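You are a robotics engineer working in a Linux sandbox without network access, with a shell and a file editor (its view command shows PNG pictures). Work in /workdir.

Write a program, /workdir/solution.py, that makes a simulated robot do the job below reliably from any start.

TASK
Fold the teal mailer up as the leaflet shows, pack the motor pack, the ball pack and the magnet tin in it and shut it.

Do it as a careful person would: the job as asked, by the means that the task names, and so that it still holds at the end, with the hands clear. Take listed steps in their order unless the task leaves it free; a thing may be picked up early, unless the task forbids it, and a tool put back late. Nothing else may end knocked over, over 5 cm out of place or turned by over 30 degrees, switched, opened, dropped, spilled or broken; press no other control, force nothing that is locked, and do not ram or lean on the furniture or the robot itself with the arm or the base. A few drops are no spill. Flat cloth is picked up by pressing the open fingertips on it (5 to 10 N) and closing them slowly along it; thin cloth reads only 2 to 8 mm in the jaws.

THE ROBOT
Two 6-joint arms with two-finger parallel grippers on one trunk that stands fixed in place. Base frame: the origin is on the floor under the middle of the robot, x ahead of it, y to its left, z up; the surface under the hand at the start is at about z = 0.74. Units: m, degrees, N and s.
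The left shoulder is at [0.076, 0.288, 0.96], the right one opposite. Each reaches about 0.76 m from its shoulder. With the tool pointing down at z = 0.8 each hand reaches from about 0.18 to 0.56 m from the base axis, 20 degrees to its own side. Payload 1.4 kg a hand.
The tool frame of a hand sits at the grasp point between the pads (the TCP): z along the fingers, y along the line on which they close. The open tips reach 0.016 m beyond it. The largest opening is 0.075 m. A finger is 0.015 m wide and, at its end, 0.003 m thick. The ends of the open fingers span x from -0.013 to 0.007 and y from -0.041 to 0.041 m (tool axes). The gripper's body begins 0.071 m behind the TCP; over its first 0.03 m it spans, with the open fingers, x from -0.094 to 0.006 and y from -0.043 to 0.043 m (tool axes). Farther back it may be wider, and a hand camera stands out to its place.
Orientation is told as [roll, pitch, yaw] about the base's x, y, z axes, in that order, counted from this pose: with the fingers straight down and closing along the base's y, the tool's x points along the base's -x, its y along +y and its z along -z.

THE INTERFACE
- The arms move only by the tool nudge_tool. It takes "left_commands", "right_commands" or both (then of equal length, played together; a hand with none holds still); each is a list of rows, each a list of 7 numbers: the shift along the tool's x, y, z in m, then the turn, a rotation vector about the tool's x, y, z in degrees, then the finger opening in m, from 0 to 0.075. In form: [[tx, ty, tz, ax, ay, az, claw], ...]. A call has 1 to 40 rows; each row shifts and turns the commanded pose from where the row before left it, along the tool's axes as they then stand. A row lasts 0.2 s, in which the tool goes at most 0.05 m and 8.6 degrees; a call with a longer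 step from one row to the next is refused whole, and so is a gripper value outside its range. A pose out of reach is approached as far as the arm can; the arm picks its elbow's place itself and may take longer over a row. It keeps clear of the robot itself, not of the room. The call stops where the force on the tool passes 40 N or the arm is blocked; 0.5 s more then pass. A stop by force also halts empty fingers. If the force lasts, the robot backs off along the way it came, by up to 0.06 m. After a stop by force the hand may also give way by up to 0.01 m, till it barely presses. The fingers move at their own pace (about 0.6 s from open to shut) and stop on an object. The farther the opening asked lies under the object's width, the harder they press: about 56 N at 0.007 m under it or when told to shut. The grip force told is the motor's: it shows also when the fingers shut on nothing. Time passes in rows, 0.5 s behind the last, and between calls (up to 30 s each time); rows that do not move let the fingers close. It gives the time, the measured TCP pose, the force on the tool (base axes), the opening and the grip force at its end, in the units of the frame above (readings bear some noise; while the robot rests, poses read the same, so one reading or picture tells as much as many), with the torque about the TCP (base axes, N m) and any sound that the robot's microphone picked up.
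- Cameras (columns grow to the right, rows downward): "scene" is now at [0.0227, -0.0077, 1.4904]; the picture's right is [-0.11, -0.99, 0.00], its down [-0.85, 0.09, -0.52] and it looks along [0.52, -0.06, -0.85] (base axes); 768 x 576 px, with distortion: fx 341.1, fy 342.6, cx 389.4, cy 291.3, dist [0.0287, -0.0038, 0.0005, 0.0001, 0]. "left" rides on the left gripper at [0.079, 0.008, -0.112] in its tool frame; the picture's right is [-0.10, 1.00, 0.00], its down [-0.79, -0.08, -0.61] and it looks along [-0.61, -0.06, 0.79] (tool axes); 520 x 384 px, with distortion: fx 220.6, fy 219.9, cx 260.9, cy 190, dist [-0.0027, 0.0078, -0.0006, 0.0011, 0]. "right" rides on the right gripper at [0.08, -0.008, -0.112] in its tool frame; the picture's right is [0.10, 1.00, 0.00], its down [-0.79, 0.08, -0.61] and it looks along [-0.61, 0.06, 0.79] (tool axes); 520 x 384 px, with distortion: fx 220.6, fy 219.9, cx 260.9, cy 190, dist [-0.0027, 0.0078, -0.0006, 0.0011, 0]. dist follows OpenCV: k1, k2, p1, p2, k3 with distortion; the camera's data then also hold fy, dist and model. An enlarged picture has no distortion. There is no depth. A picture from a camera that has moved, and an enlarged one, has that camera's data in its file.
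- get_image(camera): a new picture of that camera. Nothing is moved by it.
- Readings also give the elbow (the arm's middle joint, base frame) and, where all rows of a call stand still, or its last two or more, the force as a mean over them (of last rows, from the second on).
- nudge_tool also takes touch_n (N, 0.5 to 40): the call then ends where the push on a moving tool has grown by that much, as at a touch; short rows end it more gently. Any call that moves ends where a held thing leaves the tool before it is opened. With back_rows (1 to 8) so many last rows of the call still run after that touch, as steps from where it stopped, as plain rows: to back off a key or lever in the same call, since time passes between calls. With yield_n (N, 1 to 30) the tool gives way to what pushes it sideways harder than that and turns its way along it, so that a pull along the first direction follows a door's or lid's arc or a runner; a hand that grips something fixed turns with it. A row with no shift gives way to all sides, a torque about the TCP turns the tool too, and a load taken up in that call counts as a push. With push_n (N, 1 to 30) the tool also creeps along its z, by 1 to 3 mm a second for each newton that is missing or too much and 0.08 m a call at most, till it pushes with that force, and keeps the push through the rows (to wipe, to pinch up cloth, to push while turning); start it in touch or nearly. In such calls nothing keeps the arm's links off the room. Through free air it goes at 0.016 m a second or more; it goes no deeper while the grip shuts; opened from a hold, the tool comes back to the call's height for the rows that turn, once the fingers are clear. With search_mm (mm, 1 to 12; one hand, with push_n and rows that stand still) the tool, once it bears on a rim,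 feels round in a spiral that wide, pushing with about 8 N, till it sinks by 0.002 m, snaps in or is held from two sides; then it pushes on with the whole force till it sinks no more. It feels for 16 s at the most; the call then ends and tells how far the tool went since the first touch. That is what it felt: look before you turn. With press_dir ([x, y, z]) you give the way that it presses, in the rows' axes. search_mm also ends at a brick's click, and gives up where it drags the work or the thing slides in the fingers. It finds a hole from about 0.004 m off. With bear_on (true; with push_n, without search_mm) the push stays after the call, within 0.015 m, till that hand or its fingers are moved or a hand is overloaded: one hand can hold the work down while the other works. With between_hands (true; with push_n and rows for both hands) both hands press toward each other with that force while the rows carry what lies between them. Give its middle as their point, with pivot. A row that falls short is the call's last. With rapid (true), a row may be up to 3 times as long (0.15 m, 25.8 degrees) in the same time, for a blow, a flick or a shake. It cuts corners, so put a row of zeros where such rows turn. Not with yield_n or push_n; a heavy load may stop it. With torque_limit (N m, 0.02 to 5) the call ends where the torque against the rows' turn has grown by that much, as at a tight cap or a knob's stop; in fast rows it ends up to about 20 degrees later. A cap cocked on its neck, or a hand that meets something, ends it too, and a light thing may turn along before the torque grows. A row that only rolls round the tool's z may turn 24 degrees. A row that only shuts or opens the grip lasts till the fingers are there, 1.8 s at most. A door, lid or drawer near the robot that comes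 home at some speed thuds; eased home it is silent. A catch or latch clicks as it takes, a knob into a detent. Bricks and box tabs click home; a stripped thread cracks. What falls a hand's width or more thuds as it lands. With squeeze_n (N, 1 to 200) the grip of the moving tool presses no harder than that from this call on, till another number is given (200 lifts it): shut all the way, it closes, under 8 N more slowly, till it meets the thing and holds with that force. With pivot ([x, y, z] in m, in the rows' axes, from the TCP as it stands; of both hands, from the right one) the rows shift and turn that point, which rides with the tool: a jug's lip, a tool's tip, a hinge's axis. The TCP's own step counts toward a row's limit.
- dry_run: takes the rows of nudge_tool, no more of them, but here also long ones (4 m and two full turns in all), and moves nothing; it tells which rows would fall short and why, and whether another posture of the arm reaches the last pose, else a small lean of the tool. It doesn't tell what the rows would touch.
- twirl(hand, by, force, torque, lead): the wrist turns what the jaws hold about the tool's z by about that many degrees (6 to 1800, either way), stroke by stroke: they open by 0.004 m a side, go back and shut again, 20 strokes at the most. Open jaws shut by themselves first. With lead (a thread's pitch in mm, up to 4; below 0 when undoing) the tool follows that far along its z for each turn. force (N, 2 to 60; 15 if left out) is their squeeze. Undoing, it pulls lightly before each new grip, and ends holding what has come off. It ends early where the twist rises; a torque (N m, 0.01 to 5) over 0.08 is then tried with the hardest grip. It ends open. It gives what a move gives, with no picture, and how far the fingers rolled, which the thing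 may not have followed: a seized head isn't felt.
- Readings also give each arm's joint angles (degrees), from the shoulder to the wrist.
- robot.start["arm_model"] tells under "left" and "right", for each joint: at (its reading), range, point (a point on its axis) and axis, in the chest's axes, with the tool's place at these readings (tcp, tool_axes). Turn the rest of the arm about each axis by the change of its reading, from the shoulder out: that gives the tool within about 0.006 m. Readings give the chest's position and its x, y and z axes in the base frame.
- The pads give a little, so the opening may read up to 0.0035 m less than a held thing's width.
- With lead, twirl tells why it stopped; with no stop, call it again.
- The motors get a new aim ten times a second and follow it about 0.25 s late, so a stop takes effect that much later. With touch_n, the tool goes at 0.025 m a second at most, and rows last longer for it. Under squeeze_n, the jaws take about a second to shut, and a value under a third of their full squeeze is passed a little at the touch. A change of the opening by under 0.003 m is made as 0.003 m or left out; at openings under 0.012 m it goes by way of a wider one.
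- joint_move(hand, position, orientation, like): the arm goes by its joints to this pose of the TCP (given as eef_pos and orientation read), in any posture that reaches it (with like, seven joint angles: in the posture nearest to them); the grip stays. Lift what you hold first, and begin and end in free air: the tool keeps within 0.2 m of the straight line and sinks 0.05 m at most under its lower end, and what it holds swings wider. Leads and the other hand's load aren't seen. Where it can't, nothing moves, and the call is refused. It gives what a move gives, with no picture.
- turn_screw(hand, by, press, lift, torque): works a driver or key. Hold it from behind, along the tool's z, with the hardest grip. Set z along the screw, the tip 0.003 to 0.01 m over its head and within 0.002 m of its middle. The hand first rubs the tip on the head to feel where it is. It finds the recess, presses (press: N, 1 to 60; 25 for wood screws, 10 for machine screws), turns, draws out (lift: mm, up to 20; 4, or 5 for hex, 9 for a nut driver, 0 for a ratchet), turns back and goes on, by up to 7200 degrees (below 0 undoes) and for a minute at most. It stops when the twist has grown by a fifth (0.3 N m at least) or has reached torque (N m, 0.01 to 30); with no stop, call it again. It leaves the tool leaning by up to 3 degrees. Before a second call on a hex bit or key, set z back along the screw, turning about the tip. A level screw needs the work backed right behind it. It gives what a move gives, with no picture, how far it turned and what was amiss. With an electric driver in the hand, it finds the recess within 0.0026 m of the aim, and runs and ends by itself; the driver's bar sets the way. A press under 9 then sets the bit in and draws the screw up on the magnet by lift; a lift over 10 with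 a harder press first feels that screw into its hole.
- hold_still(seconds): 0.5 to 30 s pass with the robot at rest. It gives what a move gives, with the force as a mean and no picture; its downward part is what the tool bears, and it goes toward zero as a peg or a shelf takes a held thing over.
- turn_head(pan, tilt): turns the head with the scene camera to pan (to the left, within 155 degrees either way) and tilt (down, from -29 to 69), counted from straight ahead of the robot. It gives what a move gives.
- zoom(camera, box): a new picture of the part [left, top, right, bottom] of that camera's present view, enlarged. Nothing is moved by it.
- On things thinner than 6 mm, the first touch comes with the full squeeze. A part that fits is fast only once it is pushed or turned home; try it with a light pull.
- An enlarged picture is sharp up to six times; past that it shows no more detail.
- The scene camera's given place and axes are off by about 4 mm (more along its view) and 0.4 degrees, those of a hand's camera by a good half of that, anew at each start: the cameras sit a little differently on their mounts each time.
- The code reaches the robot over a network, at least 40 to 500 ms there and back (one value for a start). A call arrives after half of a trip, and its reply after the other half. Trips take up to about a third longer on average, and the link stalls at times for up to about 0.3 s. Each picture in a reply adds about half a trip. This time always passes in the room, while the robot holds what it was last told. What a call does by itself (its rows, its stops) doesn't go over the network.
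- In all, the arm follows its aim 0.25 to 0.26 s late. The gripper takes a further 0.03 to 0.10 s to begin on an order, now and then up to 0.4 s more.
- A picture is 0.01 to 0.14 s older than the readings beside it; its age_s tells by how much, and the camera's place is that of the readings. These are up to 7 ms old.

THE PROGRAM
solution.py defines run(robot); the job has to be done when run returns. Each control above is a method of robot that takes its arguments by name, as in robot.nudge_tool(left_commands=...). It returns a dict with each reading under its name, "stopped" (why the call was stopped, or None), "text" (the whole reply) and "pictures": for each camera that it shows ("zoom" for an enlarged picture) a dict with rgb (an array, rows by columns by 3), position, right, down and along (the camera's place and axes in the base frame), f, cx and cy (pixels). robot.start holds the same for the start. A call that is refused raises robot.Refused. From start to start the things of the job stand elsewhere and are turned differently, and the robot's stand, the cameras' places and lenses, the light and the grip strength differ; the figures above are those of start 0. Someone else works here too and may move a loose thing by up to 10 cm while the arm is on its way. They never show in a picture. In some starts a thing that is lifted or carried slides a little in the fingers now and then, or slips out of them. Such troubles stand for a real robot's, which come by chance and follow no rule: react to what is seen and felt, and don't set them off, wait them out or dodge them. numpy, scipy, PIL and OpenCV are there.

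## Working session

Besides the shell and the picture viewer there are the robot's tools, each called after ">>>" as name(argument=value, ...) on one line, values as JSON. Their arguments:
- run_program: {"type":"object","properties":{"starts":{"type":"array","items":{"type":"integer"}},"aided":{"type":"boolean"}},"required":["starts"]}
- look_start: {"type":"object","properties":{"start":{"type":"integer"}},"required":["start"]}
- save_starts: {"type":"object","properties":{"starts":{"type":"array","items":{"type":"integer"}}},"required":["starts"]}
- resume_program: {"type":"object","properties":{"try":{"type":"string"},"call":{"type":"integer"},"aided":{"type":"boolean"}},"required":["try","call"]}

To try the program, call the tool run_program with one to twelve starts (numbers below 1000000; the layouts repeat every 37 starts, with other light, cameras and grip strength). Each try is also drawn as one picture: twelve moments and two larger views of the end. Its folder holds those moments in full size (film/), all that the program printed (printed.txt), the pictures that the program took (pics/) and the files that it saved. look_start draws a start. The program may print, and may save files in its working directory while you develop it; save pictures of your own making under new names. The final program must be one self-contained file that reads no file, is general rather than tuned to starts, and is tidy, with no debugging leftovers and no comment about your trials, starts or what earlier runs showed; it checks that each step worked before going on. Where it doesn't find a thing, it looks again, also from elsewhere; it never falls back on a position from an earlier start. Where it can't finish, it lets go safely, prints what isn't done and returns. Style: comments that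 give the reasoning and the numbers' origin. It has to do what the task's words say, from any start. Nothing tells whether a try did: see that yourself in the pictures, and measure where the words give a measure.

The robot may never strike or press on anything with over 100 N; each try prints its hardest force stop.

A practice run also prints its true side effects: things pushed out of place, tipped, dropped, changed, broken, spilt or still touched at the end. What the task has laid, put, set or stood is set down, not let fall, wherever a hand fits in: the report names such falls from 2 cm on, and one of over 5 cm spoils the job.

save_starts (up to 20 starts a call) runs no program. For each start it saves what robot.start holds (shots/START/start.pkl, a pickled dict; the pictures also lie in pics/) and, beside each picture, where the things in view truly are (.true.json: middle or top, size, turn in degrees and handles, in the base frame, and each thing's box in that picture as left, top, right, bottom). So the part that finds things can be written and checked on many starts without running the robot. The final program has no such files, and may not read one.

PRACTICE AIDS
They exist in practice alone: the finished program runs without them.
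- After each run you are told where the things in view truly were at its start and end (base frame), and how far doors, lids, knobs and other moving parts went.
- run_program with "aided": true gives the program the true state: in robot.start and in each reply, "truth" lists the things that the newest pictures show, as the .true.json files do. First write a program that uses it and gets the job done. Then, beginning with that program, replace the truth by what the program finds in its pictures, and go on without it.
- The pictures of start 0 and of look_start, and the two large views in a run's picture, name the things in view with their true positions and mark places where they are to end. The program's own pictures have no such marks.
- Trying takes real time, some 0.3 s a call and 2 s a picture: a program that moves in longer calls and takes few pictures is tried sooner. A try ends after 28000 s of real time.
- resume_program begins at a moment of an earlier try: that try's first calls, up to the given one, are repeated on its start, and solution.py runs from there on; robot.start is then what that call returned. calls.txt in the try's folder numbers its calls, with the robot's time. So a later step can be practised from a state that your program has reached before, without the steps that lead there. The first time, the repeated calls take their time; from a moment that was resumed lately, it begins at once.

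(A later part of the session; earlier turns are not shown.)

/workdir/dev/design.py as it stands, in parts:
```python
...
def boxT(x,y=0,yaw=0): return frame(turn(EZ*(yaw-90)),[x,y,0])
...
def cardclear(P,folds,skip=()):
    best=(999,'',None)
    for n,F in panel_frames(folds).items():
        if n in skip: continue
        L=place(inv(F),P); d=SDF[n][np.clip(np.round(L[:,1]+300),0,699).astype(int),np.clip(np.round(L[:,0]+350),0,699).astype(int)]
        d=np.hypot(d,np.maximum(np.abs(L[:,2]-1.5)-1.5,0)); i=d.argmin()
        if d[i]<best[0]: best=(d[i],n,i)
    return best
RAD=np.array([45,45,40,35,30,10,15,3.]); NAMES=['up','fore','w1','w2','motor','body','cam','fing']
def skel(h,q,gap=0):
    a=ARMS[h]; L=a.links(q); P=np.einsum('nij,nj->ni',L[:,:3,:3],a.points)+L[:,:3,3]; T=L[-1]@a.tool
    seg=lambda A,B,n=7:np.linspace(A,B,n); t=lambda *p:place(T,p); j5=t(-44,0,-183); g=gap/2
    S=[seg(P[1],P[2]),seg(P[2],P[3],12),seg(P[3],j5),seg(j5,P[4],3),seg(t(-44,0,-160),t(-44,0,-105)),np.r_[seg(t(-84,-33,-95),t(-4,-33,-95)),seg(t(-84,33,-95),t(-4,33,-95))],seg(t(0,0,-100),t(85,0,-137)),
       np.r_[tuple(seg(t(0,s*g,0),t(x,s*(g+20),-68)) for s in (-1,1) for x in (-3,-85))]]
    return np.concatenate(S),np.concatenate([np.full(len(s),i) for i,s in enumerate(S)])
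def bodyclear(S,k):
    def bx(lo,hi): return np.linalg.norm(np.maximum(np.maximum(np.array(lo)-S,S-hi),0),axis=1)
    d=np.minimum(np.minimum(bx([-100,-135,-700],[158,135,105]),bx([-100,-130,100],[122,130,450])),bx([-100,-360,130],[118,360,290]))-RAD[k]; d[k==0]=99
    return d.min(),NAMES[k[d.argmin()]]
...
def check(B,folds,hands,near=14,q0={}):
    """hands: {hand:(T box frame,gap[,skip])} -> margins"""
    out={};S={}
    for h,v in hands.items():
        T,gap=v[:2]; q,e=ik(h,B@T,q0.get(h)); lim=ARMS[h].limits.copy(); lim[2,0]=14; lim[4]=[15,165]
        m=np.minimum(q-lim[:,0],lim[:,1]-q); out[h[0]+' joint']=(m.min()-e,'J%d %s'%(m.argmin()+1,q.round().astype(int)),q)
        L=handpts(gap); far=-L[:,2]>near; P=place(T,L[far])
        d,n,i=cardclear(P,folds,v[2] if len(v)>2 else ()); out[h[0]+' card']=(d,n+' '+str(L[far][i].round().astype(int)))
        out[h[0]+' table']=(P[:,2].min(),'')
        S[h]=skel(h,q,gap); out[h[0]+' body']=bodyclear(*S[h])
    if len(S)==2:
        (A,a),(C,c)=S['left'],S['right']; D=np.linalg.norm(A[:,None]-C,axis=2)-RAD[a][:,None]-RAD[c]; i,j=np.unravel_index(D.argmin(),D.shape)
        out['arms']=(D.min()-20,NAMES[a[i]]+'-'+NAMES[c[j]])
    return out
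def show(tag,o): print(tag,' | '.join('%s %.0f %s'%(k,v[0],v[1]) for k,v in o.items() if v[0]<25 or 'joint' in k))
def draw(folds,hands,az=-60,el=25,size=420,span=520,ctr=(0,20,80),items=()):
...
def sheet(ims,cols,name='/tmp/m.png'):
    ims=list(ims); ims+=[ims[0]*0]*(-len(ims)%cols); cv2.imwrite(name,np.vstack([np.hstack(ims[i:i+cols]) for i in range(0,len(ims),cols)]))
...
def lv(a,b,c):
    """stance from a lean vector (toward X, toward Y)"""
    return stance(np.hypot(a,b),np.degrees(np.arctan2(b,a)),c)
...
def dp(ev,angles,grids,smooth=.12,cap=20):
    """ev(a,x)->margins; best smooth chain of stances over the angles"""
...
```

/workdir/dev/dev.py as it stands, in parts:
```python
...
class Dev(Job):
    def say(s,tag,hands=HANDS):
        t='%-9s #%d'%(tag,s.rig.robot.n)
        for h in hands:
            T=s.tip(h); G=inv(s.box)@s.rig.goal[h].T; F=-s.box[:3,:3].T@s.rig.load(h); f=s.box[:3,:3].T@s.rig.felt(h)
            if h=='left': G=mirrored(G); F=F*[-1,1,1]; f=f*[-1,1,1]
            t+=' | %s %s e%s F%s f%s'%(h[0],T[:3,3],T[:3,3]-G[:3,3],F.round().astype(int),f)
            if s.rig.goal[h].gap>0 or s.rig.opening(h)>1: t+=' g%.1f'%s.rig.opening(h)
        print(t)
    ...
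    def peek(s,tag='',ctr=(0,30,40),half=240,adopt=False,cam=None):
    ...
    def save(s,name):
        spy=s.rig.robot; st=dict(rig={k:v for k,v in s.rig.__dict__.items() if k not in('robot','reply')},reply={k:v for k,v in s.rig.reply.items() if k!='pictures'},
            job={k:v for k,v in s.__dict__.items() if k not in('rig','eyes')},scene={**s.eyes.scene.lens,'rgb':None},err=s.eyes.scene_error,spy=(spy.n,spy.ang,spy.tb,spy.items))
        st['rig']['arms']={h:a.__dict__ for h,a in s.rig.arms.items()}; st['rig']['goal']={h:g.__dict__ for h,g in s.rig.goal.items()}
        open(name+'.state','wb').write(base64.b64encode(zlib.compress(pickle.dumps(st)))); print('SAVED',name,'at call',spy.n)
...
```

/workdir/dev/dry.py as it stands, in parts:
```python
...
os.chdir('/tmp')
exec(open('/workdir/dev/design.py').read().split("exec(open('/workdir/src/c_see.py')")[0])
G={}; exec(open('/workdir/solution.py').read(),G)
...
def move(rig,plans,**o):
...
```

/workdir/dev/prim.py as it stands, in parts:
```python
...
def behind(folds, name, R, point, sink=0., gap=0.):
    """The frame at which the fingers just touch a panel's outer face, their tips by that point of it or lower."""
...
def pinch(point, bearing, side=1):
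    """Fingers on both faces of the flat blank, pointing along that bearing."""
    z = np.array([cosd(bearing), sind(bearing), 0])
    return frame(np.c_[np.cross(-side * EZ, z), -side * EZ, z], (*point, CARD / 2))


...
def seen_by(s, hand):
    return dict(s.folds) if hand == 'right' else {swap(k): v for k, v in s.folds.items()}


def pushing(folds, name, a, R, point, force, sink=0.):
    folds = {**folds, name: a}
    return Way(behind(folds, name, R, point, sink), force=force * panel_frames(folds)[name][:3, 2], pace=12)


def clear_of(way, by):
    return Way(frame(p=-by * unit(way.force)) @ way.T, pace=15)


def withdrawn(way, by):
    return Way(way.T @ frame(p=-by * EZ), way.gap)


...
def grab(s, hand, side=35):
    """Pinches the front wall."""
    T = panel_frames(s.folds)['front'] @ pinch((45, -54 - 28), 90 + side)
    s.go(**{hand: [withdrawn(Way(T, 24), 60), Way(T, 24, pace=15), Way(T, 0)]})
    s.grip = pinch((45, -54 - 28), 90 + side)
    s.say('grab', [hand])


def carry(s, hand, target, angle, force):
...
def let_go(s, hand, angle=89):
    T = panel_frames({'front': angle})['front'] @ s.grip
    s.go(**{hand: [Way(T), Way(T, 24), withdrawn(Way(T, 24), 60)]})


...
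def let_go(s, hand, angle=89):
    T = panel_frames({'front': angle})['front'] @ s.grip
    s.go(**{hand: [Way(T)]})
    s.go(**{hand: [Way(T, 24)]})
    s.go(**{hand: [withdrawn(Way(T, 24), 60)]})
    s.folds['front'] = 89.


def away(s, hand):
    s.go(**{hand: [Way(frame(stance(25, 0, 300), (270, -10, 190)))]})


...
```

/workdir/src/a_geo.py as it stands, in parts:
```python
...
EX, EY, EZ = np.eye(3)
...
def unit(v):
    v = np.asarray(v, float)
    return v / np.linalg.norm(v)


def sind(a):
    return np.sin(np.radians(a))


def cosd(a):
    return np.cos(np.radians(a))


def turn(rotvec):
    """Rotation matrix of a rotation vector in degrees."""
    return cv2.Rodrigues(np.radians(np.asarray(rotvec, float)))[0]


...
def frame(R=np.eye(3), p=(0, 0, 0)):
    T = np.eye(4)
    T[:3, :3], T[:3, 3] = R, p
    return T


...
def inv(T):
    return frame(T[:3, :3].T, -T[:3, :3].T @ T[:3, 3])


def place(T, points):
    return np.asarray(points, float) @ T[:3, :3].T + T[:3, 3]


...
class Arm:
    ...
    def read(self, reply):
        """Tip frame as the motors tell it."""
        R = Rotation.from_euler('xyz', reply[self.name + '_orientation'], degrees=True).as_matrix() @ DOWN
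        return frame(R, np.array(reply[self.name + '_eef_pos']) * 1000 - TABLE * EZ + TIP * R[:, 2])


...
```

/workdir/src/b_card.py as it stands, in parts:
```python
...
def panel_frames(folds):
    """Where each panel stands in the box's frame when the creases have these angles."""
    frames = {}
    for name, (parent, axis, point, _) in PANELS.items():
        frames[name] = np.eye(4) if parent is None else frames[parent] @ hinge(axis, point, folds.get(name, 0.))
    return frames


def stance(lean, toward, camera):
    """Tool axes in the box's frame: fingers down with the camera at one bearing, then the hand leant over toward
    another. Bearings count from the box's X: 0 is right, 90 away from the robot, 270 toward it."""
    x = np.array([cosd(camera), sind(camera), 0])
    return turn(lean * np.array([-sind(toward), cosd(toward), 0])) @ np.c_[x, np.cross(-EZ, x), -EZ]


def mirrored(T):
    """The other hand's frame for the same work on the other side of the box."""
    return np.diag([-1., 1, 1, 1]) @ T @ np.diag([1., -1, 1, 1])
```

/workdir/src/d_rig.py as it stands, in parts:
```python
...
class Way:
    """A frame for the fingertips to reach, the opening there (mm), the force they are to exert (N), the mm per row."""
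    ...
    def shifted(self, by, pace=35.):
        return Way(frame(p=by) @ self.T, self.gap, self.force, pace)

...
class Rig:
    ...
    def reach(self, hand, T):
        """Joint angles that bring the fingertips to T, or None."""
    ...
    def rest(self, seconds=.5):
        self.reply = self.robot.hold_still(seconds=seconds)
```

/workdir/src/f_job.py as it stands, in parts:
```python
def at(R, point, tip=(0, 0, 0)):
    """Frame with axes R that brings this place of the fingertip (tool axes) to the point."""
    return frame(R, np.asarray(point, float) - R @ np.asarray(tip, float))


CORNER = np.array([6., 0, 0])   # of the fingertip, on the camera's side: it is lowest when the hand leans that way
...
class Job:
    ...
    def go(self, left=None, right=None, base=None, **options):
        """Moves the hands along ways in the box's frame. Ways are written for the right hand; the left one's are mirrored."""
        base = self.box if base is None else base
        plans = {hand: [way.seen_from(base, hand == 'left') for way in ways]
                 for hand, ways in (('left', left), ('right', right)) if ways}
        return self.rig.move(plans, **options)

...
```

View /tmp/m.png

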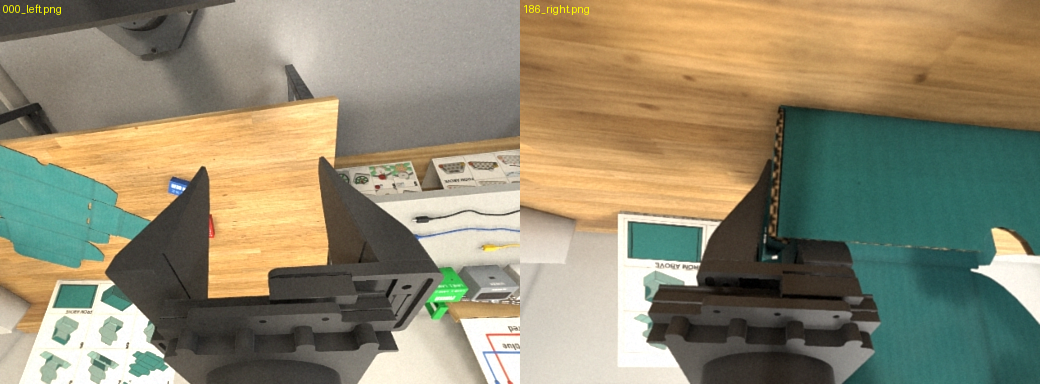

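```bash
cd /workdir && cat >> dev/prim.py <<'E'


ITEMS = {'ball pack': dict(hand='left', width=30, lean=32, camera=270, spot=(40, -1)),
         'motor pack': dict(hand='left', width=34, lean=32, camera=270, spot=(-1, 0)),
         'magnet tin': dict(hand='right', width=42, lean=12, camera=0, spot=(49, -2))}


def true_item(s, name):
    t = s.rig.robot.items[name]
    T = s.warp @ frame(turn(EZ * t['yaw']), np.array(t['centre']) * 1000)
    return T[0, 3], T[1, 3], np.degrees(np.arctan2(T[1, 0], T[0, 0]))


def margin(s, hand, T):
    q = s.rig.reach(hand, T)
    lim = s.rig.arms[hand].limits
    return -1 if q is None else min(*(q - lim[:, 0]), *(lim[:, 1] - q), 160 - q[2], q[2] - 30)


def pack(s, name):
    it = ITEMS[name]
    hand, width = it['hand'], it['width']
    x, y, yaw = true_item(s, name)
    bearings = np.arange(0, 360, 15) if name == 'magnet tin' else (yaw, yaw + 180)
    T = max((at(stance(it['lean'], c, c), (x, y, 3), CORNER) for c in bearings), key=lambda T: margin(s, hand, T))
    T[:2, 3] = x, y
    print(name, 'margin', margin(s, hand, T))
    up = lambda T, z, gap, pace=35: Way(frame(p=z * EZ) @ T, gap, pace=pace)
    s.rig.move({hand: [up(T, 150, 70), up(T, 30, 70), up(T, 0, 70, 10)]})
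    s.rig.move({hand: [Way(T, 0)]}, squeeze_n=25)
    s.rig.move({hand: [up(T, 15, 0, 8), up(T, 150, 0)]}); s.say('lifted', [hand])
    G = at(stance(it['lean'], it['camera'], it['camera']), (0, 0, 6), CORNER)
    G[:2, 3] = it['spot']
    s.go(**{hand: [Way(frame(p=(60, -20, 140)) @ G), Way(frame(p=(0, -6, 80)) @ G, pace=20), up(G, 10, 0, 15), up(G, -1, 0, 4)]}); s.say('down', [hand])
    s.go(**{hand: [up(G, 0, width + 6)]}, squeeze_n=200)
    s.go(**{hand: [up(G, 25, width + 6, 10), Way(frame(p=(0, -10, 110)) @ G, width + 6)]})
    away(s, hand); s.peek(adopt=True)
    print(place(inv(s.box), (*true_item(s, name)[:2], 0)), true_item(s, name)[2], s.rig.robot.items[name]['centre'])
E
cat > dev/x14.py <<'E'
def main(s):
    s.peek(cam='scene')
    for n in ITEMS: pack(s,n)
    s.save('packed')
E
./mk x14 runs/056_start19/tray.state && python3 dev/dry.py
```

```text
ball pack margin 43.782482249384984
[-243.   86.    0.] 24.190619017083314 [0.47, 0.247, 0.748]
motor pack margin 13.778361562205589
[-283. -105.    0.] -99.8093809829167 [0.279, 0.287, 0.749]
magnet tin margin 38.87724103805988
[454. -31.   0.] -162.80938098291668 [0.353, -0.45, 0.748]
dry done
```

>>> resume_program(try="runs/056_start19", call=201, aided=true)

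```text
start 19: the program ran to its end; ended at 484 s after 26 calls; force stops 0; side effects: none; picture: runs/057_start19/film.png
truly, at the start (base frame, m): teal mailer middle [0.336, -0.001, 0.741], turned -78.0 degrees; motor pack middle [0.279, 0.287, 0.749], turned -99.0 degrees; teal mailer inside top [0.34, 0.0, 0.743], turned -78.0 degrees; ball pack middle [0.417, 0.238, 0.748], turned 21.0 degrees; magnet tin middle [0.353, -0.45, 0.748], turned -162.0 degrees; teal mailer right outer wall middle [0.363, -0.128, 0.741], turned to -0.0 degrees (shut 90.0, open 0.0); teal mailer right front ear middle [0.278, -0.135, 0.741], turned to -0.0 degrees (shut 90.0, open 0.0); teal mailer right wall top middle [0.37, -0.162, 0.741], turned to 0.0 degrees (shut 90.0, open 0.0); teal mailer right inner wall middle [0.377, -0.196, 0.741], turned to 0.0 degrees (shut 90.0, open 0.0); teal mailer front wall middle [0.252, -0.019, 0.741], turned to 0.0 degrees (shut 90.0, open 0.0); teal mailer right back ear middle [0.443, -0.1, 0.741], turned to 0.0 degrees (shut 90.0, open 0.0); teal mailer back wall middle [0.419, 0.017, 0.741], turned to -0.0 degrees (shut 90.0, open 0.0); teal mailer left outer wall middle [0.308, 0.126, 0.741], turned to -0.0 degrees (shut 90.0, open 0.0); teal mailer left wall top middle [0.301, 0.16, 0.741], turned to 0.0 degrees (shut 90.0, open 0.0); teal mailer left inner wall middle [0.294, 0.194, 0.741], turned to 0.0 degrees (shut 90.0, open 0.0); teal mailer left front ear middle [0.229, 0.097, 0.741], turned to -0.0 degrees (shut 90.0, open 0.0)
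truly, at the end (base frame, m): teal mailer middle [0.384, 0.006, 0.741], turned -90.0 degrees; motor pack middle [0.385, 0.01, 0.752], turned 178.0 degrees; teal mailer inside top [0.388, 0.006, 0.743], turned -90.0 degrees; ball pack middle [0.386, 0.047, 0.751], turned -1.0 degrees; magnet tin middle [0.385, -0.034, 0.751], turned 24.0 degrees; teal mailer left lid wing middle [0.44, 0.117, 0.857], turned to 0.1 degrees (shut 90.0, open 0.0); teal mailer right lid wing middle [0.441, -0.104, 0.857], turned to 1.2 degrees (shut 90.0, open 0.0); teal mailer left wall top middle [0.384, 0.101, 0.805], turned to 81.4 degrees (shut 90.0, open 0.0); teal mailer right wall top middle [0.384, -0.089, 0.805], turned to 79.1 degrees (shut 90.0, open 0.0); teal mailer left outer wall middle [0.384, 0.105, 0.773], turned to 89.6 degrees (shut 90.0, open 0.0); teal mailer right outer wall middle [0.384, -0.092, 0.773], turned to 89.6 degrees (shut 90.0, open 0.0); teal mailer left inner wall middle [0.384, 0.098, 0.775], turned to 97.9 degrees (shut 90.0, open 0.0); teal mailer left front ear middle [0.353, 0.101, 0.772], turned to 89.5 degrees (shut 90.0, open 0.0); teal mailer left back ear middle [0.414, 0.101, 0.772], turned to 89.5 degrees (shut 90.0, open 0.0); teal mailer right inner wall middle [0.384, -0.085, 0.775], turned to 100.1 degrees (shut 90.0, open 0.0); teal mailer right back ear middle [0.415, -0.089, 0.772], turned to 89.5 degrees (shut 90.0, open 0.0)
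truly, parts that move: teal mailer right outer wall turns from 90 (shut) to 0 (open) degrees: -0 at the start, -0 to 89.6 on the way, 89.6 at the end; teal mailer right front ear turns from 90 (shut) to 0 (open) degrees: -0 at the start, -0 to -0 on the way, -0 at the end; teal mailer right wall top turns from 90 (shut) to 0 (open) degrees: 0 at the start, 0 to 79.3 on the way, 79.1 at the end; teal mailer right inner wall turns from 90 (shut) to 0 (open) degrees: 0 at the start, 0 to 100.1 on the way, 100.1 at the end; teal mailer front wall turns from 90 (shut) to 0 (open) degrees: 0 at the start, 0 to 90.2 on the way, 89.6 at the end; teal mailer right back ear turns from 90 (shut) to 0 (open) degrees: 0 at the start, 0 to 89.5 on the way, 89.5 at the end; teal mailer back wall turns from 90 (shut) to 0 (open) degrees: -0 at the start, -0 to 89.3 on the way, 88.9 at the end; teal mailer left outer wall turns from 90 (shut) to 0 (open) degrees: -0 at the start, -0.1 to 89.9 on the way, 89.6 at the end
  ~ box d=[ 0.  0. -0.] tilt 0 LFE 90 LBE 90 LO 90 LT 81 LI 98 RBE 90 RW 1 RO 90 RT 79 RI 100
ball pack margin 43.782482249384984
lifted    #205 | l [243.1  85.5 153.7] e[ 0.1 -0.5 -2.5] F[-1  2  3] f[-0.5 -1.3  4. ] g29.4
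down      #206 | l [39.3 -1.   8.3] e[-0.7  0.   0.2] F[ 0  1 -3] f[-0.2  0.3 -0. ] g29.4
  ~ box d=[ 0.  0. -0.] tilt 0 LFE 90 LBE 90 LO 90 LT 81 LI 98 RBE 90 RW 1 RO 90 RT 79 RI 100
[-39.  -1.   0.] -0.8093809829166895 [0.383, 0.043, 0.751]
motor pack margin 13.778361562205589
lifted    #213 | l [ 283.  -105.7  154.1] e[ 0.  -0.7 -2. ] F[-1 -1  3] f[-1.8 -0.2  6. ] g32.9
down      #214 | l [-1.5  0.3  9.1] e[-0.5  0.3  0.9] F[ 0  1 -5] f[-0.1  1.  -1.5] g32.9
  ~ box d=[ 0.  0. -0.] tilt 0 LFE 90 LBE 90 LO 90 LT 81 LI 98 RBE 90 RW 1 RO 90 RT 79 RI 100
[1. 0. 0.] 179.19061901708332 [0.384, 0.003, 0.752]
magnet tin margin 38.87724103805988
lifted    #221 | r [451.  -29.9 156.8] e[-3.   1.1  2.5] F[0 1 3] f[ 0.   1.  -4.2] g40.5
   !! 223 the right forearm leant on something, up to 19 N
down      #223 | r [40.3  7.7 12.8] e[-8.7  9.7  6.5] F[ 0  0 -5] f[-0.2 -0.1 -8.3] g40.5
  ~ box d=[-2.  0. -0.] tilt 0 LFE 90 LBE 90 LO 90 LT 81 LI 98 RBE 90 RW 1 RO 90 RT 79 RI 100
[40.  1.  0.] 23.190619017083314 [0.385, -0.034, 0.751]
SAVED packed at call 227
```

```bash
cd /workdir && python3 - <<'E'
s=open('dev/design.py').read()
s=s.replace("""        S[h]=skel(h,q,gap); out[h[0]+' body']=bodyclear(*S[h])""","""        S[h]=skel(h,q,gap); out[h[0]+' body']=bodyclear(*S[h])
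        A,k=S[h]; out[h[0]+' link']=min((cardclear(place(inv(B),A[k==j]),folds)[0]-RAD[j],NAMES[j]) for j in (2,3))""")
open('dev/design.py','w').write(s)
E
cat > /tmp/w.py <<'E'
exec(open('/workdir/dev/design.py').read())
tray={'front':90,'back':90}
for sd in ('left','right'): tray.update({sd+' '+k:v for k,v in {'front ear':90,'back ear':90,'outer':90,'top':80,'inner':100}.items()})
B=boxT(385)
show('tin',check(B,tray,{'right':(frame(stance(12,0,0),(49,-2,8)),44)}))
H=mirrored(panel_frames({'front':90})['front']@pinch((45,-82),125))
def ev(a,x):
    name='right wing'; f={**tray,name:a}
    T=behind(f,name,lv(*x[:3]),(126,176))
    o=check(B,f,{'left':(H,2,('front',)),'right':(T,0,(name,))})
    return {k:v for k,v in o.items() if k[0]!='l'}
if sys.argv[1]=='a': dp(ev,[0,30,60,90,120,150],[range(20,70,10),range(-45,21,13),range(300,400,20)],.05)
else: dp(ev,[0,30,60,90,120,150],[range(20,70,10),range(-45,21,13),range(200,300,20)],.05)
E
python3 /tmp/w.py a > /tmp/a.txt & python3 /tmp/w.py b; wait; cat /tmp/a.txt
```

```text
tin r joint 55 J4 [ 38  42  97  33  81 -51] | r card 9 lid [-94 -46 -72] | r table 22  | r link -11 w2
0 [ 20 -45 220] r joint 43 J3 [ 15  15 132 -16  83  68]
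30 [ 20 -45 220] r joint 33 J3 [ 16   7 142 -19  84  69]
60 [ 20 -45 220] r joint 28 J3 [ 21   3 147 -20  87  72]
90 [ 20 -45 220] r joint 28 J3 [ 26   3 147 -20  91  75]
120 [ 20 -45 220] r joint 31 J3 [ 30   6 144 -19  94  78]
150 [ 20 -45 220] r joint 36 J3 [ 31  10 139 -18  96  79] | r card 19 lid [-20   5 -16]
tin r joint 55 J4 [ 38  42  97  33  81 -51] | r card 9 lid [-94 -46 -72] | r table 22  | r link -11 w2
0 [ 40 -32 360] r joint 43 J3 [ 18  12 132 -10  64 -61]
30 [ 40 -32 360] r joint 37 J3 [ 18   7 138 -11  65 -61]
60 [ 40 -32 360] r joint 32 J3 [ 22   3 143 -13  68 -58]
90 [ 40 -32 360] r joint 31 J3 [ 28   3 143 -15  72 -54]
120 [ 40 -32 360] r joint 34 J3 [ 32   6 140 -16  75 -51]
150 [ 40 -32 360] r joint 39 J3 [ 33  10 136 -15  76 -50] | r card 24 lid [  6  -5 -16]
```

```bash
cd /workdir && cat > /tmp/w.py <<'E'
exec(open('/workdir/dev/design.py').read())
tray={'front':90,'back':90}
for sd in ('left','right'): tray.update({sd+' '+k:v for k,v in {'front ear':90,'back ear':90,'outer':90,'top':80,'inner':100,'wing':90}.items()})
H=mirrored(panel_frames({'front':90})['front']@pinch((45,-82),125))
ims=[]
for xc in (385,420):
 for psi in (0,20,40):
  for L,a in ((0,0),(0,70),(0,90),(-10,105)):
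    f={**tray,'lid':L,'tuck':a}
    T=panel_frames(f)['tuck']@pinch((40,222+24),270-psi,-1)
    o=check(boxT(xc),f,{'left':(H,2,('front',)),'right':(T,2,('tuck',))})
    show('%d psi%d L%d a%d cam%s'%(xc,psi,L,a,T[:3,0].round(1)),{k:v for k,v in o.items() if k[0]!='l'})
    if xc==385 and psi==20: ims.append(draw(f,{'left':(H,2),'right':(T,2)},az=-30,el=20,size=300,ctr=(0,-20,130)))
sheet(ims,4)
E
python3 /tmp/w.py
```

```text
385 psi0 L0 a0 cam[ 1. -0. -0.] r joint -59 J3 [ 39  64  12  88  90 -51]
385 psi0 L0 a70 cam[ 1.  0. -0.] r joint 22 J5 [ 59  22 128 -25 143 -61] | r body -9 fore | arms -15 motor-body
385 psi0 L0 a90 cam[ 1.  0. -0.] r joint 1 J4 [ 60  44 133 -87 150 -90] | r body -7 fore | arms -32 motor-body
385 psi0 L-10 a105 cam[1. 0. 0.] r joint -46 J4 [ 58  52 129 -88 147 -98] | r body 14 fore | arms -41 fing-motor
385 psi20 L0 a0 cam[ 0.9 -0.  -0.3] r joint 17 J4 [ 32  38  60  71  73 -56]
385 psi20 L0 a70 cam[ 0.9  0.3 -0.1] r joint 31 J3 [ 53  15 144 -47 120 -72] | r body 9 fore | arms -0 body-body
385 psi20 L0 a90 cam[ 0.9  0.3 -0. ] r joint -46 J4 [ 55  40 148 -88 125 -90] | r body 5 fore | arms -15 fing-fing
385 psi20 L-10 a105 cam[0.9 0.3 0. ] r joint -98 J4 [ 52  48 146 -88 122 -95] | r card 23 right wing [  6  18 -52] | r body 9 fore | arms -17 fing-body
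385 psi40 L0 a0 cam[ 0.8 -0.  -0.6] r joint 36 J4 [ 25  28  81  52  54 -59]
385 psi40 L0 a70 cam[ 0.8  0.6 -0.2] r joint 21 J3 [ 42  12 154 -61  90 -77] | r body 23 fore
385 psi40 L0 a90 cam[ 0.8  0.6 -0. ] r joint -104 J4 [ 43  39 159 -88  93 -90] | r card 12 right wing [  6  19 -56] | r body 20 fore | arms 22 fing-fing
385 psi40 L-10 a105 cam[0.8 0.6 0.1] r joint -158 J4 [ 41  46 158 -88  90 -93] | r card 4 right wing [  6  21 -60] | r body 23 fore
420 psi0 L0 a0 cam[ 1. -0. -0.] r joint -54 J3 [ 36  68   6  88  90 -54]
420 psi0 L0 a70 cam[ 1.  0. -0.] r joint 25 J5 [ 54  26 123 -27 140 -65] | r body 5 fore | arms -15 motor-body
420 psi0 L0 a90 cam[ 1.  0. -0.] r joint 4 J4 [ 56  45 128 -84 146 -90] | r body 10 fore | arms -32 motor-body
420 psi0 L-10 a105 cam[1. 0. 0.] r joint -27 J4 [ 53  53 124 -88 143 -97] | arms -40 fing-motor
420 psi20 L0 a0 cam[ 0.9 -0.  -0.3] r joint 8 J4 [ 30  49  41  80  73 -58]
420 psi20 L0 a70 cam[ 0.9  0.3 -0.1] r joint 36 J3 [ 48  18 139 -46 115 -74] | r body 23 fore | arms -0 body-body
420 psi20 L0 a90 cam[ 0.9  0.3 -0. ] r joint -27 J4 [ 50  41 142 -88 120 -90] | r body 23 fore | arms -16 fing-fing
420 psi20 L-10 a105 cam[0.9 0.3 0. ] r joint -71 J4 [ 47  49 139 -88 117 -94] | r card 23 right wing [  6  18 -52] | arms -19 fing-body
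420 psi40 L0 a0 cam[ 0.8 -0.  -0.6] r joint 31 J4 [ 23  36  68  57  54 -61]
420 psi40 L0 a70 cam[ 0.8  0.6 -0.2] r joint 28 J3 [ 37  17 147 -59  85 -78]
420 psi40 L0 a90 cam[ 0.8  0.6 -0. ] r joint -67 J4 [ 38  40 151 -88  88 -90] | r card 12 right wing [  6  19 -56] | arms 15 fing-fing
420 psi40 L-10 a105 cam[0.8 0.6 0.1] r joint -109 J4 [ 36  47 148 -88  86 -93] | r card 4 right wing [  6  21 -60] | arms 20 fing-fing
```

View /tmp/m.png

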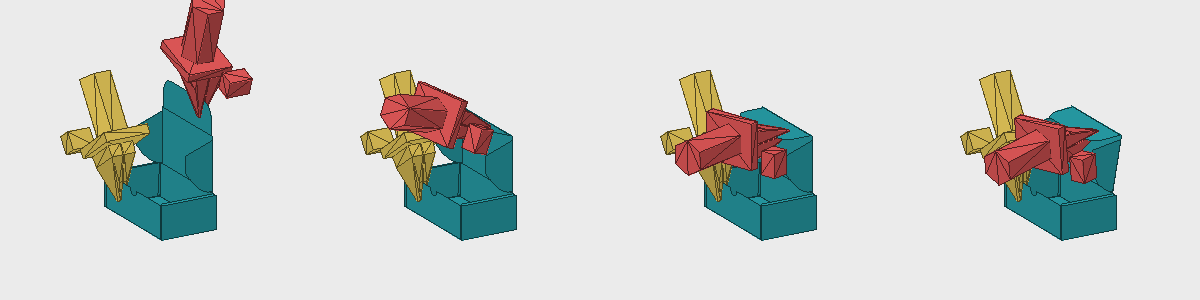

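```bash
cd /workdir && cat >> dev/prim.py <<'E'


def fold_wing(s, hand, top=146):
    folds = seen_by(s, hand)
    way = lambda a, f: pushing(folds, 'right wing', a, lv(40, -32, 0), (126, 176), f)
    start = clear_of(way(0, 1), 12)
    s.go(**{hand: [start.shifted((60, 0, 30)), start]})
    s.go(**{hand: [way(a, np.interp(a, [0, 14, 146], [.5, 4, 3.3])) for a in np.linspace(0, top, 19)]})
    s.say('wing', [hand]); s.rig.rest(9); s.peek()
    s.go(**{hand: [way(a, f) for a, f in zip(np.linspace(top, 70, 7), np.linspace(3, 0, 7))] + [withdrawn(way(70, 0), 60)]})
    s.peek(adopt=True)


def crease_tuck(s, hand):
    G = pinch((40, 222 + 24), 230, -1)
    T = lambda lid, a: panel_frames({'back': 90, 'lid': lid, 'tuck': a})['tuck'] @ G
    s.go(**{hand: [withdrawn(Way(T(0, 0), 30), 70), Way(T(0, 0), 30, pace=15), Way(T(0, 0), 0)]}); s.say('pinch', [hand])
    s.go(**{hand: [Way(T(-a / 9, a), force=min(a / 15, 1) * (3 + a / 45) * EY, pace=8) for a in np.linspace(0, 84, 14)]})
    s.rig.rest(8); s.say('tuck', [hand]); s.peek()
    s.go(**{hand: [Way(T(0, 50), pace=8)]})
    s.go(**{hand: [Way(T(0, 50), 30)]})
    s.go(**{hand: [withdrawn(Way(T(0, 50), 30), 70)]}); s.peek(adopt=True)
E
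cat > dev/x15.py <<'E'
def main(s):
    grab(s,'left'); carry(s,'left',None,90,12); fold_wing(s,'right'); away(s,'right'); let_go(s,'left'); away(s,'left'); s.peek(adopt=True)
    grab(s,'right'); carry(s,'right',None,90,12); fold_wing(s,'left'); s.save('wings'); crease_tuck(s,'left'); away(s,'left'); let_go(s,'right'); away(s,'right'); s.peek(adopt=True)
    s.save('flaps')
E
./mk x15 runs/057_start19/packed.state && python3 dev/dry.py
```

```text
dry done
```

>>> resume_program(try="runs/057_start19", call=227, aided=true)

```text
start 19: the program ran to its end; ended at 577 s after 36 calls; force stops 0; side effects: none; picture: runs/058_start19/film.png
truly, at the start (base frame, m): teal mailer middle [0.336, -0.001, 0.741], turned -78.0 degrees; motor pack middle [0.279, 0.287, 0.749], turned -99.0 degrees; teal mailer inside top [0.34, 0.0, 0.743], turned -78.0 degrees; ball pack middle [0.417, 0.238, 0.748], turned 21.0 degrees; magnet tin middle [0.353, -0.45, 0.748], turned -162.0 degrees; teal mailer right outer wall middle [0.363, -0.128, 0.741], turned to -0.0 degrees (shut 90.0, open 0.0); teal mailer right front ear middle [0.278, -0.135, 0.741], turned to -0.0 degrees (shut 90.0, open 0.0); teal mailer right wall top middle [0.37, -0.162, 0.741], turned to 0.0 degrees (shut 90.0, open 0.0); teal mailer right inner wall middle [0.377, -0.196, 0.741], turned to 0.0 degrees (shut 90.0, open 0.0); teal mailer front wall middle [0.252, -0.019, 0.741], turned to 0.0 degrees (shut 90.0, open 0.0); teal mailer right back ear middle [0.443, -0.1, 0.741], turned to 0.0 degrees (shut 90.0, open 0.0); teal mailer back wall middle [0.419, 0.017, 0.741], turned to -0.0 degrees (shut 90.0, open 0.0); teal mailer left outer wall middle [0.308, 0.126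, 0.741], turned to -0.0 degrees (shut 90.0, open 0.0); teal mailer left wall top middle [0.301, 0.16, 0.741], turned to 0.0 degrees (shut 90.0, open 0.0); teal mailer left inner wall middle [0.294, 0.194, 0.741], turned to 0.0 degrees (shut 90.0, open 0.0); teal mailer left front ear middle [0.229, 0.097, 0.741], turned to -0.0 degrees (shut 90.0, open 0.0)
truly, at the end (base frame, m): teal mailer middle [0.385, 0.004, 0.741], turned -90.0 degrees; motor pack middle [0.387, 0.007, 0.752], turned 177.0 degrees; teal mailer inside top [0.389, 0.004, 0.743], turned -90.0 degrees; ball pack middle [0.388, 0.044, 0.751], turned -1.0 degrees; magnet tin middle [0.387, -0.036, 0.751], turned 23.0 degrees; teal mailer right lid wing middle [0.417, -0.084, 0.858], turned to 89.0 degrees (shut 90.0, open 0.0); teal mailer left lid wing middle [0.418, 0.091, 0.858], turned to 88.6 degrees (shut 90.0, open 0.0); teal mailer right wall top middle [0.385, -0.091, 0.805], turned to 79.1 degrees (shut 90.0, open 0.0); teal mailer left wall top middle [0.386, 0.099, 0.805], turned to 81.4 degrees (shut 90.0, open 0.0); teal mailer right outer wall middle [0.385, -0.095, 0.773], turned to 89.7 degrees (shut 90.0, open 0.0); teal mailer left outer wall middle [0.386, 0.102, 0.773], turned to 89.6 degrees (shut 90.0, open 0.0); teal mailer right inner wall middle [0.385, -0.088, 0.775], turned to 100.2 degrees (shut 90.0, open 0.0); teal mailer left inner wall middle [0.386, 0.095, 0.775], turned to 97.8 degrees (shut 90.0, open 0.0); teal mailer right back ear middle [0.415, -0.091, 0.772], turned to 89.5 degrees (shut 90.0, open 0.0); teal mailer tuck flap middle [0.421, 0.004, 0.928], turned to 48.0 degrees (shut 90.0, open 0.0); teal mailer lid middle [0.441, 0.004, 0.857], turned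 to -0.3 degrees (shut 90.0, open 0.0)
truly, parts that move: teal mailer right outer wall turns from 90 (shut) to 0 (open) degrees: -0 at the start, -0 to 89.7 on the way, 89.7 at the end; teal mailer right front ear turns from 90 (shut) to 0 (open) degrees: -0 at the start, -0 to -0 on the way, -0 at the end; teal mailer right wall top turns from 90 (shut) to 0 (open) degrees: 0 at the start, 0 to 79.2 on the way, 79.1 at the end; teal mailer right inner wall turns from 90 (shut) to 0 (open) degrees: 0 at the start, 0 to 100.2 on the way, 100.2 at the end; teal mailer front wall turns from 90 (shut) to 0 (open) degrees: 0 at the start, 0 to 90 on the way, 89.7 at the end; teal mailer right back ear turns from 90 (shut) to 0 (open) degrees: 0 at the start, 0 to 89.5 on the way, 89.5 at the end; teal mailer back wall turns from 90 (shut) to 0 (open) degrees: -0 at the start, -0 to 89.4 on the way, 89.3 at the end; teal mailer left outer wall turns from 90 (shut) to 0 (open) degrees: -0 at the start, -0 to 89.6 on the way, 89.6 at the end
grab      #228 | l [ 45.1 -53.5  28.8] e[ 0.1  0.9 -0.7] F[-1  2  0] f[0.6 0.5 2.5] g2.2
carry     #229 | l [ 46.4 -53.9  26.5] e[ 1.4  0.1 -3. ] F[ -2   0 -17] f[ 0.7 -0.2 -8.5] g2.2
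wing      #231 | r [ 51.6  37.7 131.3] e[-4.2  7.7  7.6] F[-2  3  0] f[ 1.4 -1.4  3.3]
  ~ box d=[ 1.  1. -0.] tilt 0 F 90 LID -4 TK -1 LBE 90 LO 90 LT 81 LI 98 RBE 90 RW 150 RT 79 RI 100
  ~ box d=[ 1.  1. -0.] tilt 0 F 90 B 89 LID -2 LBE 90 LO 90 LT 81 LI 98 RW 89 RO 90 RT 79
  ~ box d=[ 1. -1. -0.] tilt 0 TK -1 LBE 90 LO 90 LT 81 LI 98 RBE 90 RW 89 RO 90 RT 79 RI 100
grab      #242 | r [ 42.9 -53.2  31.4] e[-2.1  0.9  1.9] F[-1  2  0] f[-1.5  0.4 -2.5] g2.2
carry     #243 | r [ 44.4 -54.1  28.9] e[-0.6 -0.1 -0.6] F[  0  -1 -19] f[ -1.2  -0.2 -13.3] g2.2
wing      #245 | l [ 51.9  37.3 128.7] e[-3.8  5.2  4.2] F[-3  3 -1] f[ 3.7 -4.2  6.9]
  ~ box d=[-0.  1. -0.] tilt 0 F 90 LID -4 TK -1 LBE 90 LW 149 LT 81 LI 98 RBE 90 RO 90 RT 79 RI 100
  ~ box d=[-0.  1. -0.] tilt 0 F 90 B 89 LID -1 LW 89 LO 90 LT 81 RBE 90 RW 89 RO 90 RT 79 RI 100
SAVED wings at call 249
pinch     #250 | l [ 39.9  54.6 193.1] e[-0.1  0.6 -0.4] F[-1  0 -1] f[0.7 0.1 0.9] g2.2
tuck      #252 | l [ 42.   51.2 175.2] e[2.  3.3 0.7] F[-1  1 -1] f[ 2.7 -2.1  2.2] g2.2
  ~ box d=[ 0.  0. -0.] tilt 0 F 90 B 87 LID -6 TK 83 LW 89 LT 81 RBE 90 RW 89 RO 90 RT 79 RI 100
  ~ box d=[ 0.  0. -0.] tilt 0 F 90 B 89 TK 48 LW 89 LI 98 RBE 90 RW 89 RO 90 RT 79 RI 100
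  ~ box d=[ 0.  0. -0.] tilt 0 TK 48 LBE 90 LW 89 LO 90 LT 81 LI 98 RBE 90 RW 89 RO 90 RT 79 RI 100
SAVED flaps at call 263
```

```bash
cd /workdir
cat > /tmp/w.py <<'E'
exec(open('/workdir/dev/design.py').read())
tray={'front':90,'back':90}
for sd in ('left','right'): tray.update({sd+' '+k:v for k,v in {'front ear':90,'back ear':90,'outer':90,'top':80,'inner':100,'wing':90}.items()})
ims=[]
for L,a in ((0,48),(8,72),(25,88),(40,92),(50,113),(65,113)):
    f={**tray,'lid':L,'tuck':a}; th=L+a
    T=behind(f,'tuck',lv(28,-np.interp(th,[48,130,178],[5,20,48]),0),(12,222+33))
    hands={'right':(T,0,('tuck',))}
    if L>=40: hands['left']=(mirrored(behind(f,'lid',lv(42,12,0),(45,117+18))),0)
    o=check(boxT(385),f,hands); show('L%d a%d %s'%(L,a,T[:3,3]),o)
    ims.append(draw(f,hands,az=-20,el=20,size=300,ctr=(0,-20,130)))
sheet(ims,6)
E
python3 /tmp/w.py
```

```text
L0 a48 [ 12.   32.7 195.2] r joint 35 J4 [ 35  27  79  53  70 -51]
L8 a72 [ 12.    7.7 179. ] r joint 49 J4 [ 39  18  96  39  76 -47]
L25 a88 [ 12.  -22.5 150.9] r joint 62 J3 [ 44  12 113  23  82 -43]
L40 a92 [ 12.  -41.1 126.3] r joint 51 J3 [ 48  10 124  12  87 -41] | r body 22 fore | l joint 32 J5 [ 22  43  83  48  47 -66] | l card 8 lid [  6  -5 -16]
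L50 a113 [ 12.  -40.1 101.7] r joint 36 J3 [ 56  12 139 -17 105 -40] | r card 23 lid [-20  -5 -16] | r body -1 fore | l joint 32 J5 [ 22  43  84  47  47 -65] | l card 9 lid [  6  -5 -16]
L65 a113 [ 12.  -46.3  76. ] r joint 30 J3 [ 61  21 145 -38 115 -41] | r card 16 front [  6   5 -16] | r body -16 fore | l joint 32 J5 [ 22  42  86  46  47 -65] | l card 11 lid [  6  -5 -16]
```

View /tmp/m.png

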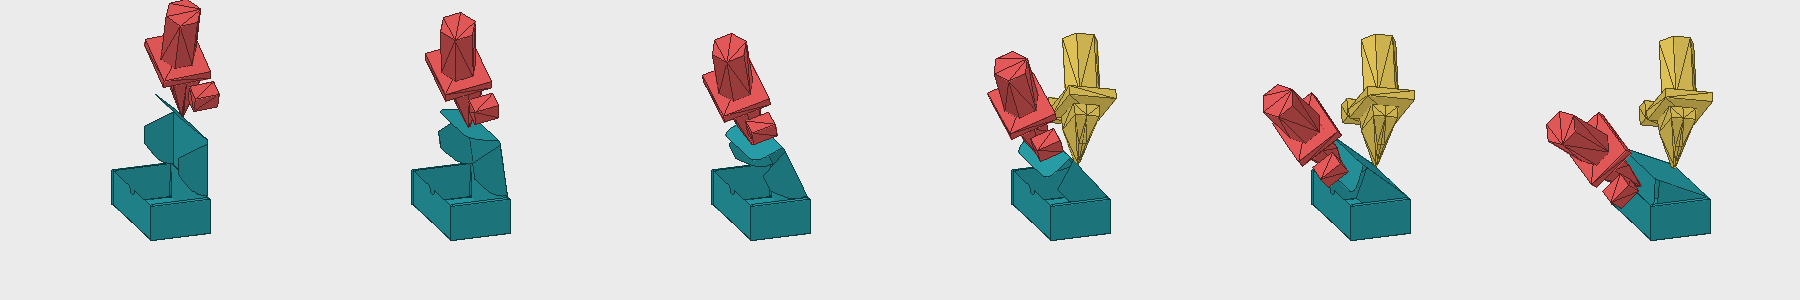

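```bash
cd /workdir && cat >> dev/prim.py <<'E'


def tuck_way(L, a, tuck_torque, lid_torque, r=33):
    folds = {'back': 90, 'lid': L, 'tuck': a}
    R = lv(np.interp(L + a, [48, 150], [28, 44]), -np.interp(L + a, [48, 130, 178], [5, 20, 42]), 0)
    F = panel_frames(folds)['tuck']
    push = tuck_torque / r
    slide = np.clip((lid_torque - push * (r + 105 * cosd(a))) / (105 * sind(a)), -.5 * push, .5 * push)
    return Way(behind(folds, 'tuck', R, (18, 222 + r)), force=push * F[:3, 2] + slide * F[:3, 1], pace=4)


def root_way(L, force, clear=0.):
    folds = {'back': 90, 'lid': L}
    n = panel_frames(folds)['lid'][:3, 2]
    return Way(frame(p=-clear * n) @ behind(folds, 'lid', lv(42, 12, 0), (45, 117 + 20)), force=force * unit(n - .6 * EZ), pace=5 if clear < 10 else 30)


def lid_way(L, force, clear=0., s=88):
    folds = {'back': 90, 'lid': L}
    n = panel_frames(folds)['lid'][:3, 2]
    return Way(frame(p=-clear * n) @ behind(folds, 'lid', lv(35, -10, 0), (25, 117 + s)), force=force * n, pace=5 if clear < 10 else 30)


def along(keys, count):
    keys = np.array(keys, float)
    t = np.linspace(0, len(keys) - 1, count)
    return np.array([np.interp(t, np.arange(len(keys)), k) for k in keys.T]).T


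def shut(s):
    a0 = s.folds['tuck']
    start = clear_of(tuck_way(0, a0, 10, 0), 12)
    s.go(right=[withdrawn(start, 40), start, tuck_way(0, a0, 10, 0)])
    s.go(right=[tuck_way(*k) for k in along([(0, a0, 10, 0), (4, 66, 70, 90), (12, 82, 120, 250), (26, 88, 135, 260), (40, 90, 140, 230)], 25)])
    s.rig.rest(3); s.say('40', ['right']); s.peek()
    s.go(left=[root_way(40, 0, 70), root_way(40, 0, 8), root_way(40, 3, -1)]); s.say('root'); s.peek()
    path = along([(40, 90, 140, 100, 3), (45, 103, 180, 40, 8), (52, 113, 200, 0, 10)], 12)
    s.go(right=[tuck_way(*k[:4]) for k in path], left=[root_way(k[0], k[4]) for k in path]); s.say('52'); s.peek()
    path = along([(52, 113, 200, 0, 10), (65, 113, 190, 0, 11)], 8)
    s.go(right=[tuck_way(*k[:4]) for k in path], left=[root_way(k[0], k[4]) for k in path]); s.say('65'); s.peek()
    last = tuck_way(65, 100, 10, 0)
    s.go(right=[last, last.shifted((0, -15, 12)), last.shifted((20, -15, 80))]); s.say('off'); s.peek()
    s.save('in')
    s.go(right=[lid_way(62, 0, 40), lid_way(62, 0, 8)] + [lid_way(L, 3) for L in np.linspace(65, 88, 6)]); s.say('88'); s.peek()
    s.go(right=[lid_way(91, 7)], left=[root_way(90, 0, 5), root_way(90, 0, 70)]); s.rig.rest(10); s.say('91'); s.peek()
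    s.go(right=[lid_way(90, 0, 3), lid_way(90, 0, 70)]); away(s, 'left'); away(s, 'right'); s.peek(); s.rig.rest(20); s.peek(half=140)
E
cat > dev/x16.py <<'E'
def main(s):
    shut(s); s.save('shut')
E
./mk x16 runs/058_start19/flaps.state && python3 dev/dry.py
```

```text
7 shut right J3 19 q[ 52  17 156 -55  91 -40] body -1 fore
dry done
```

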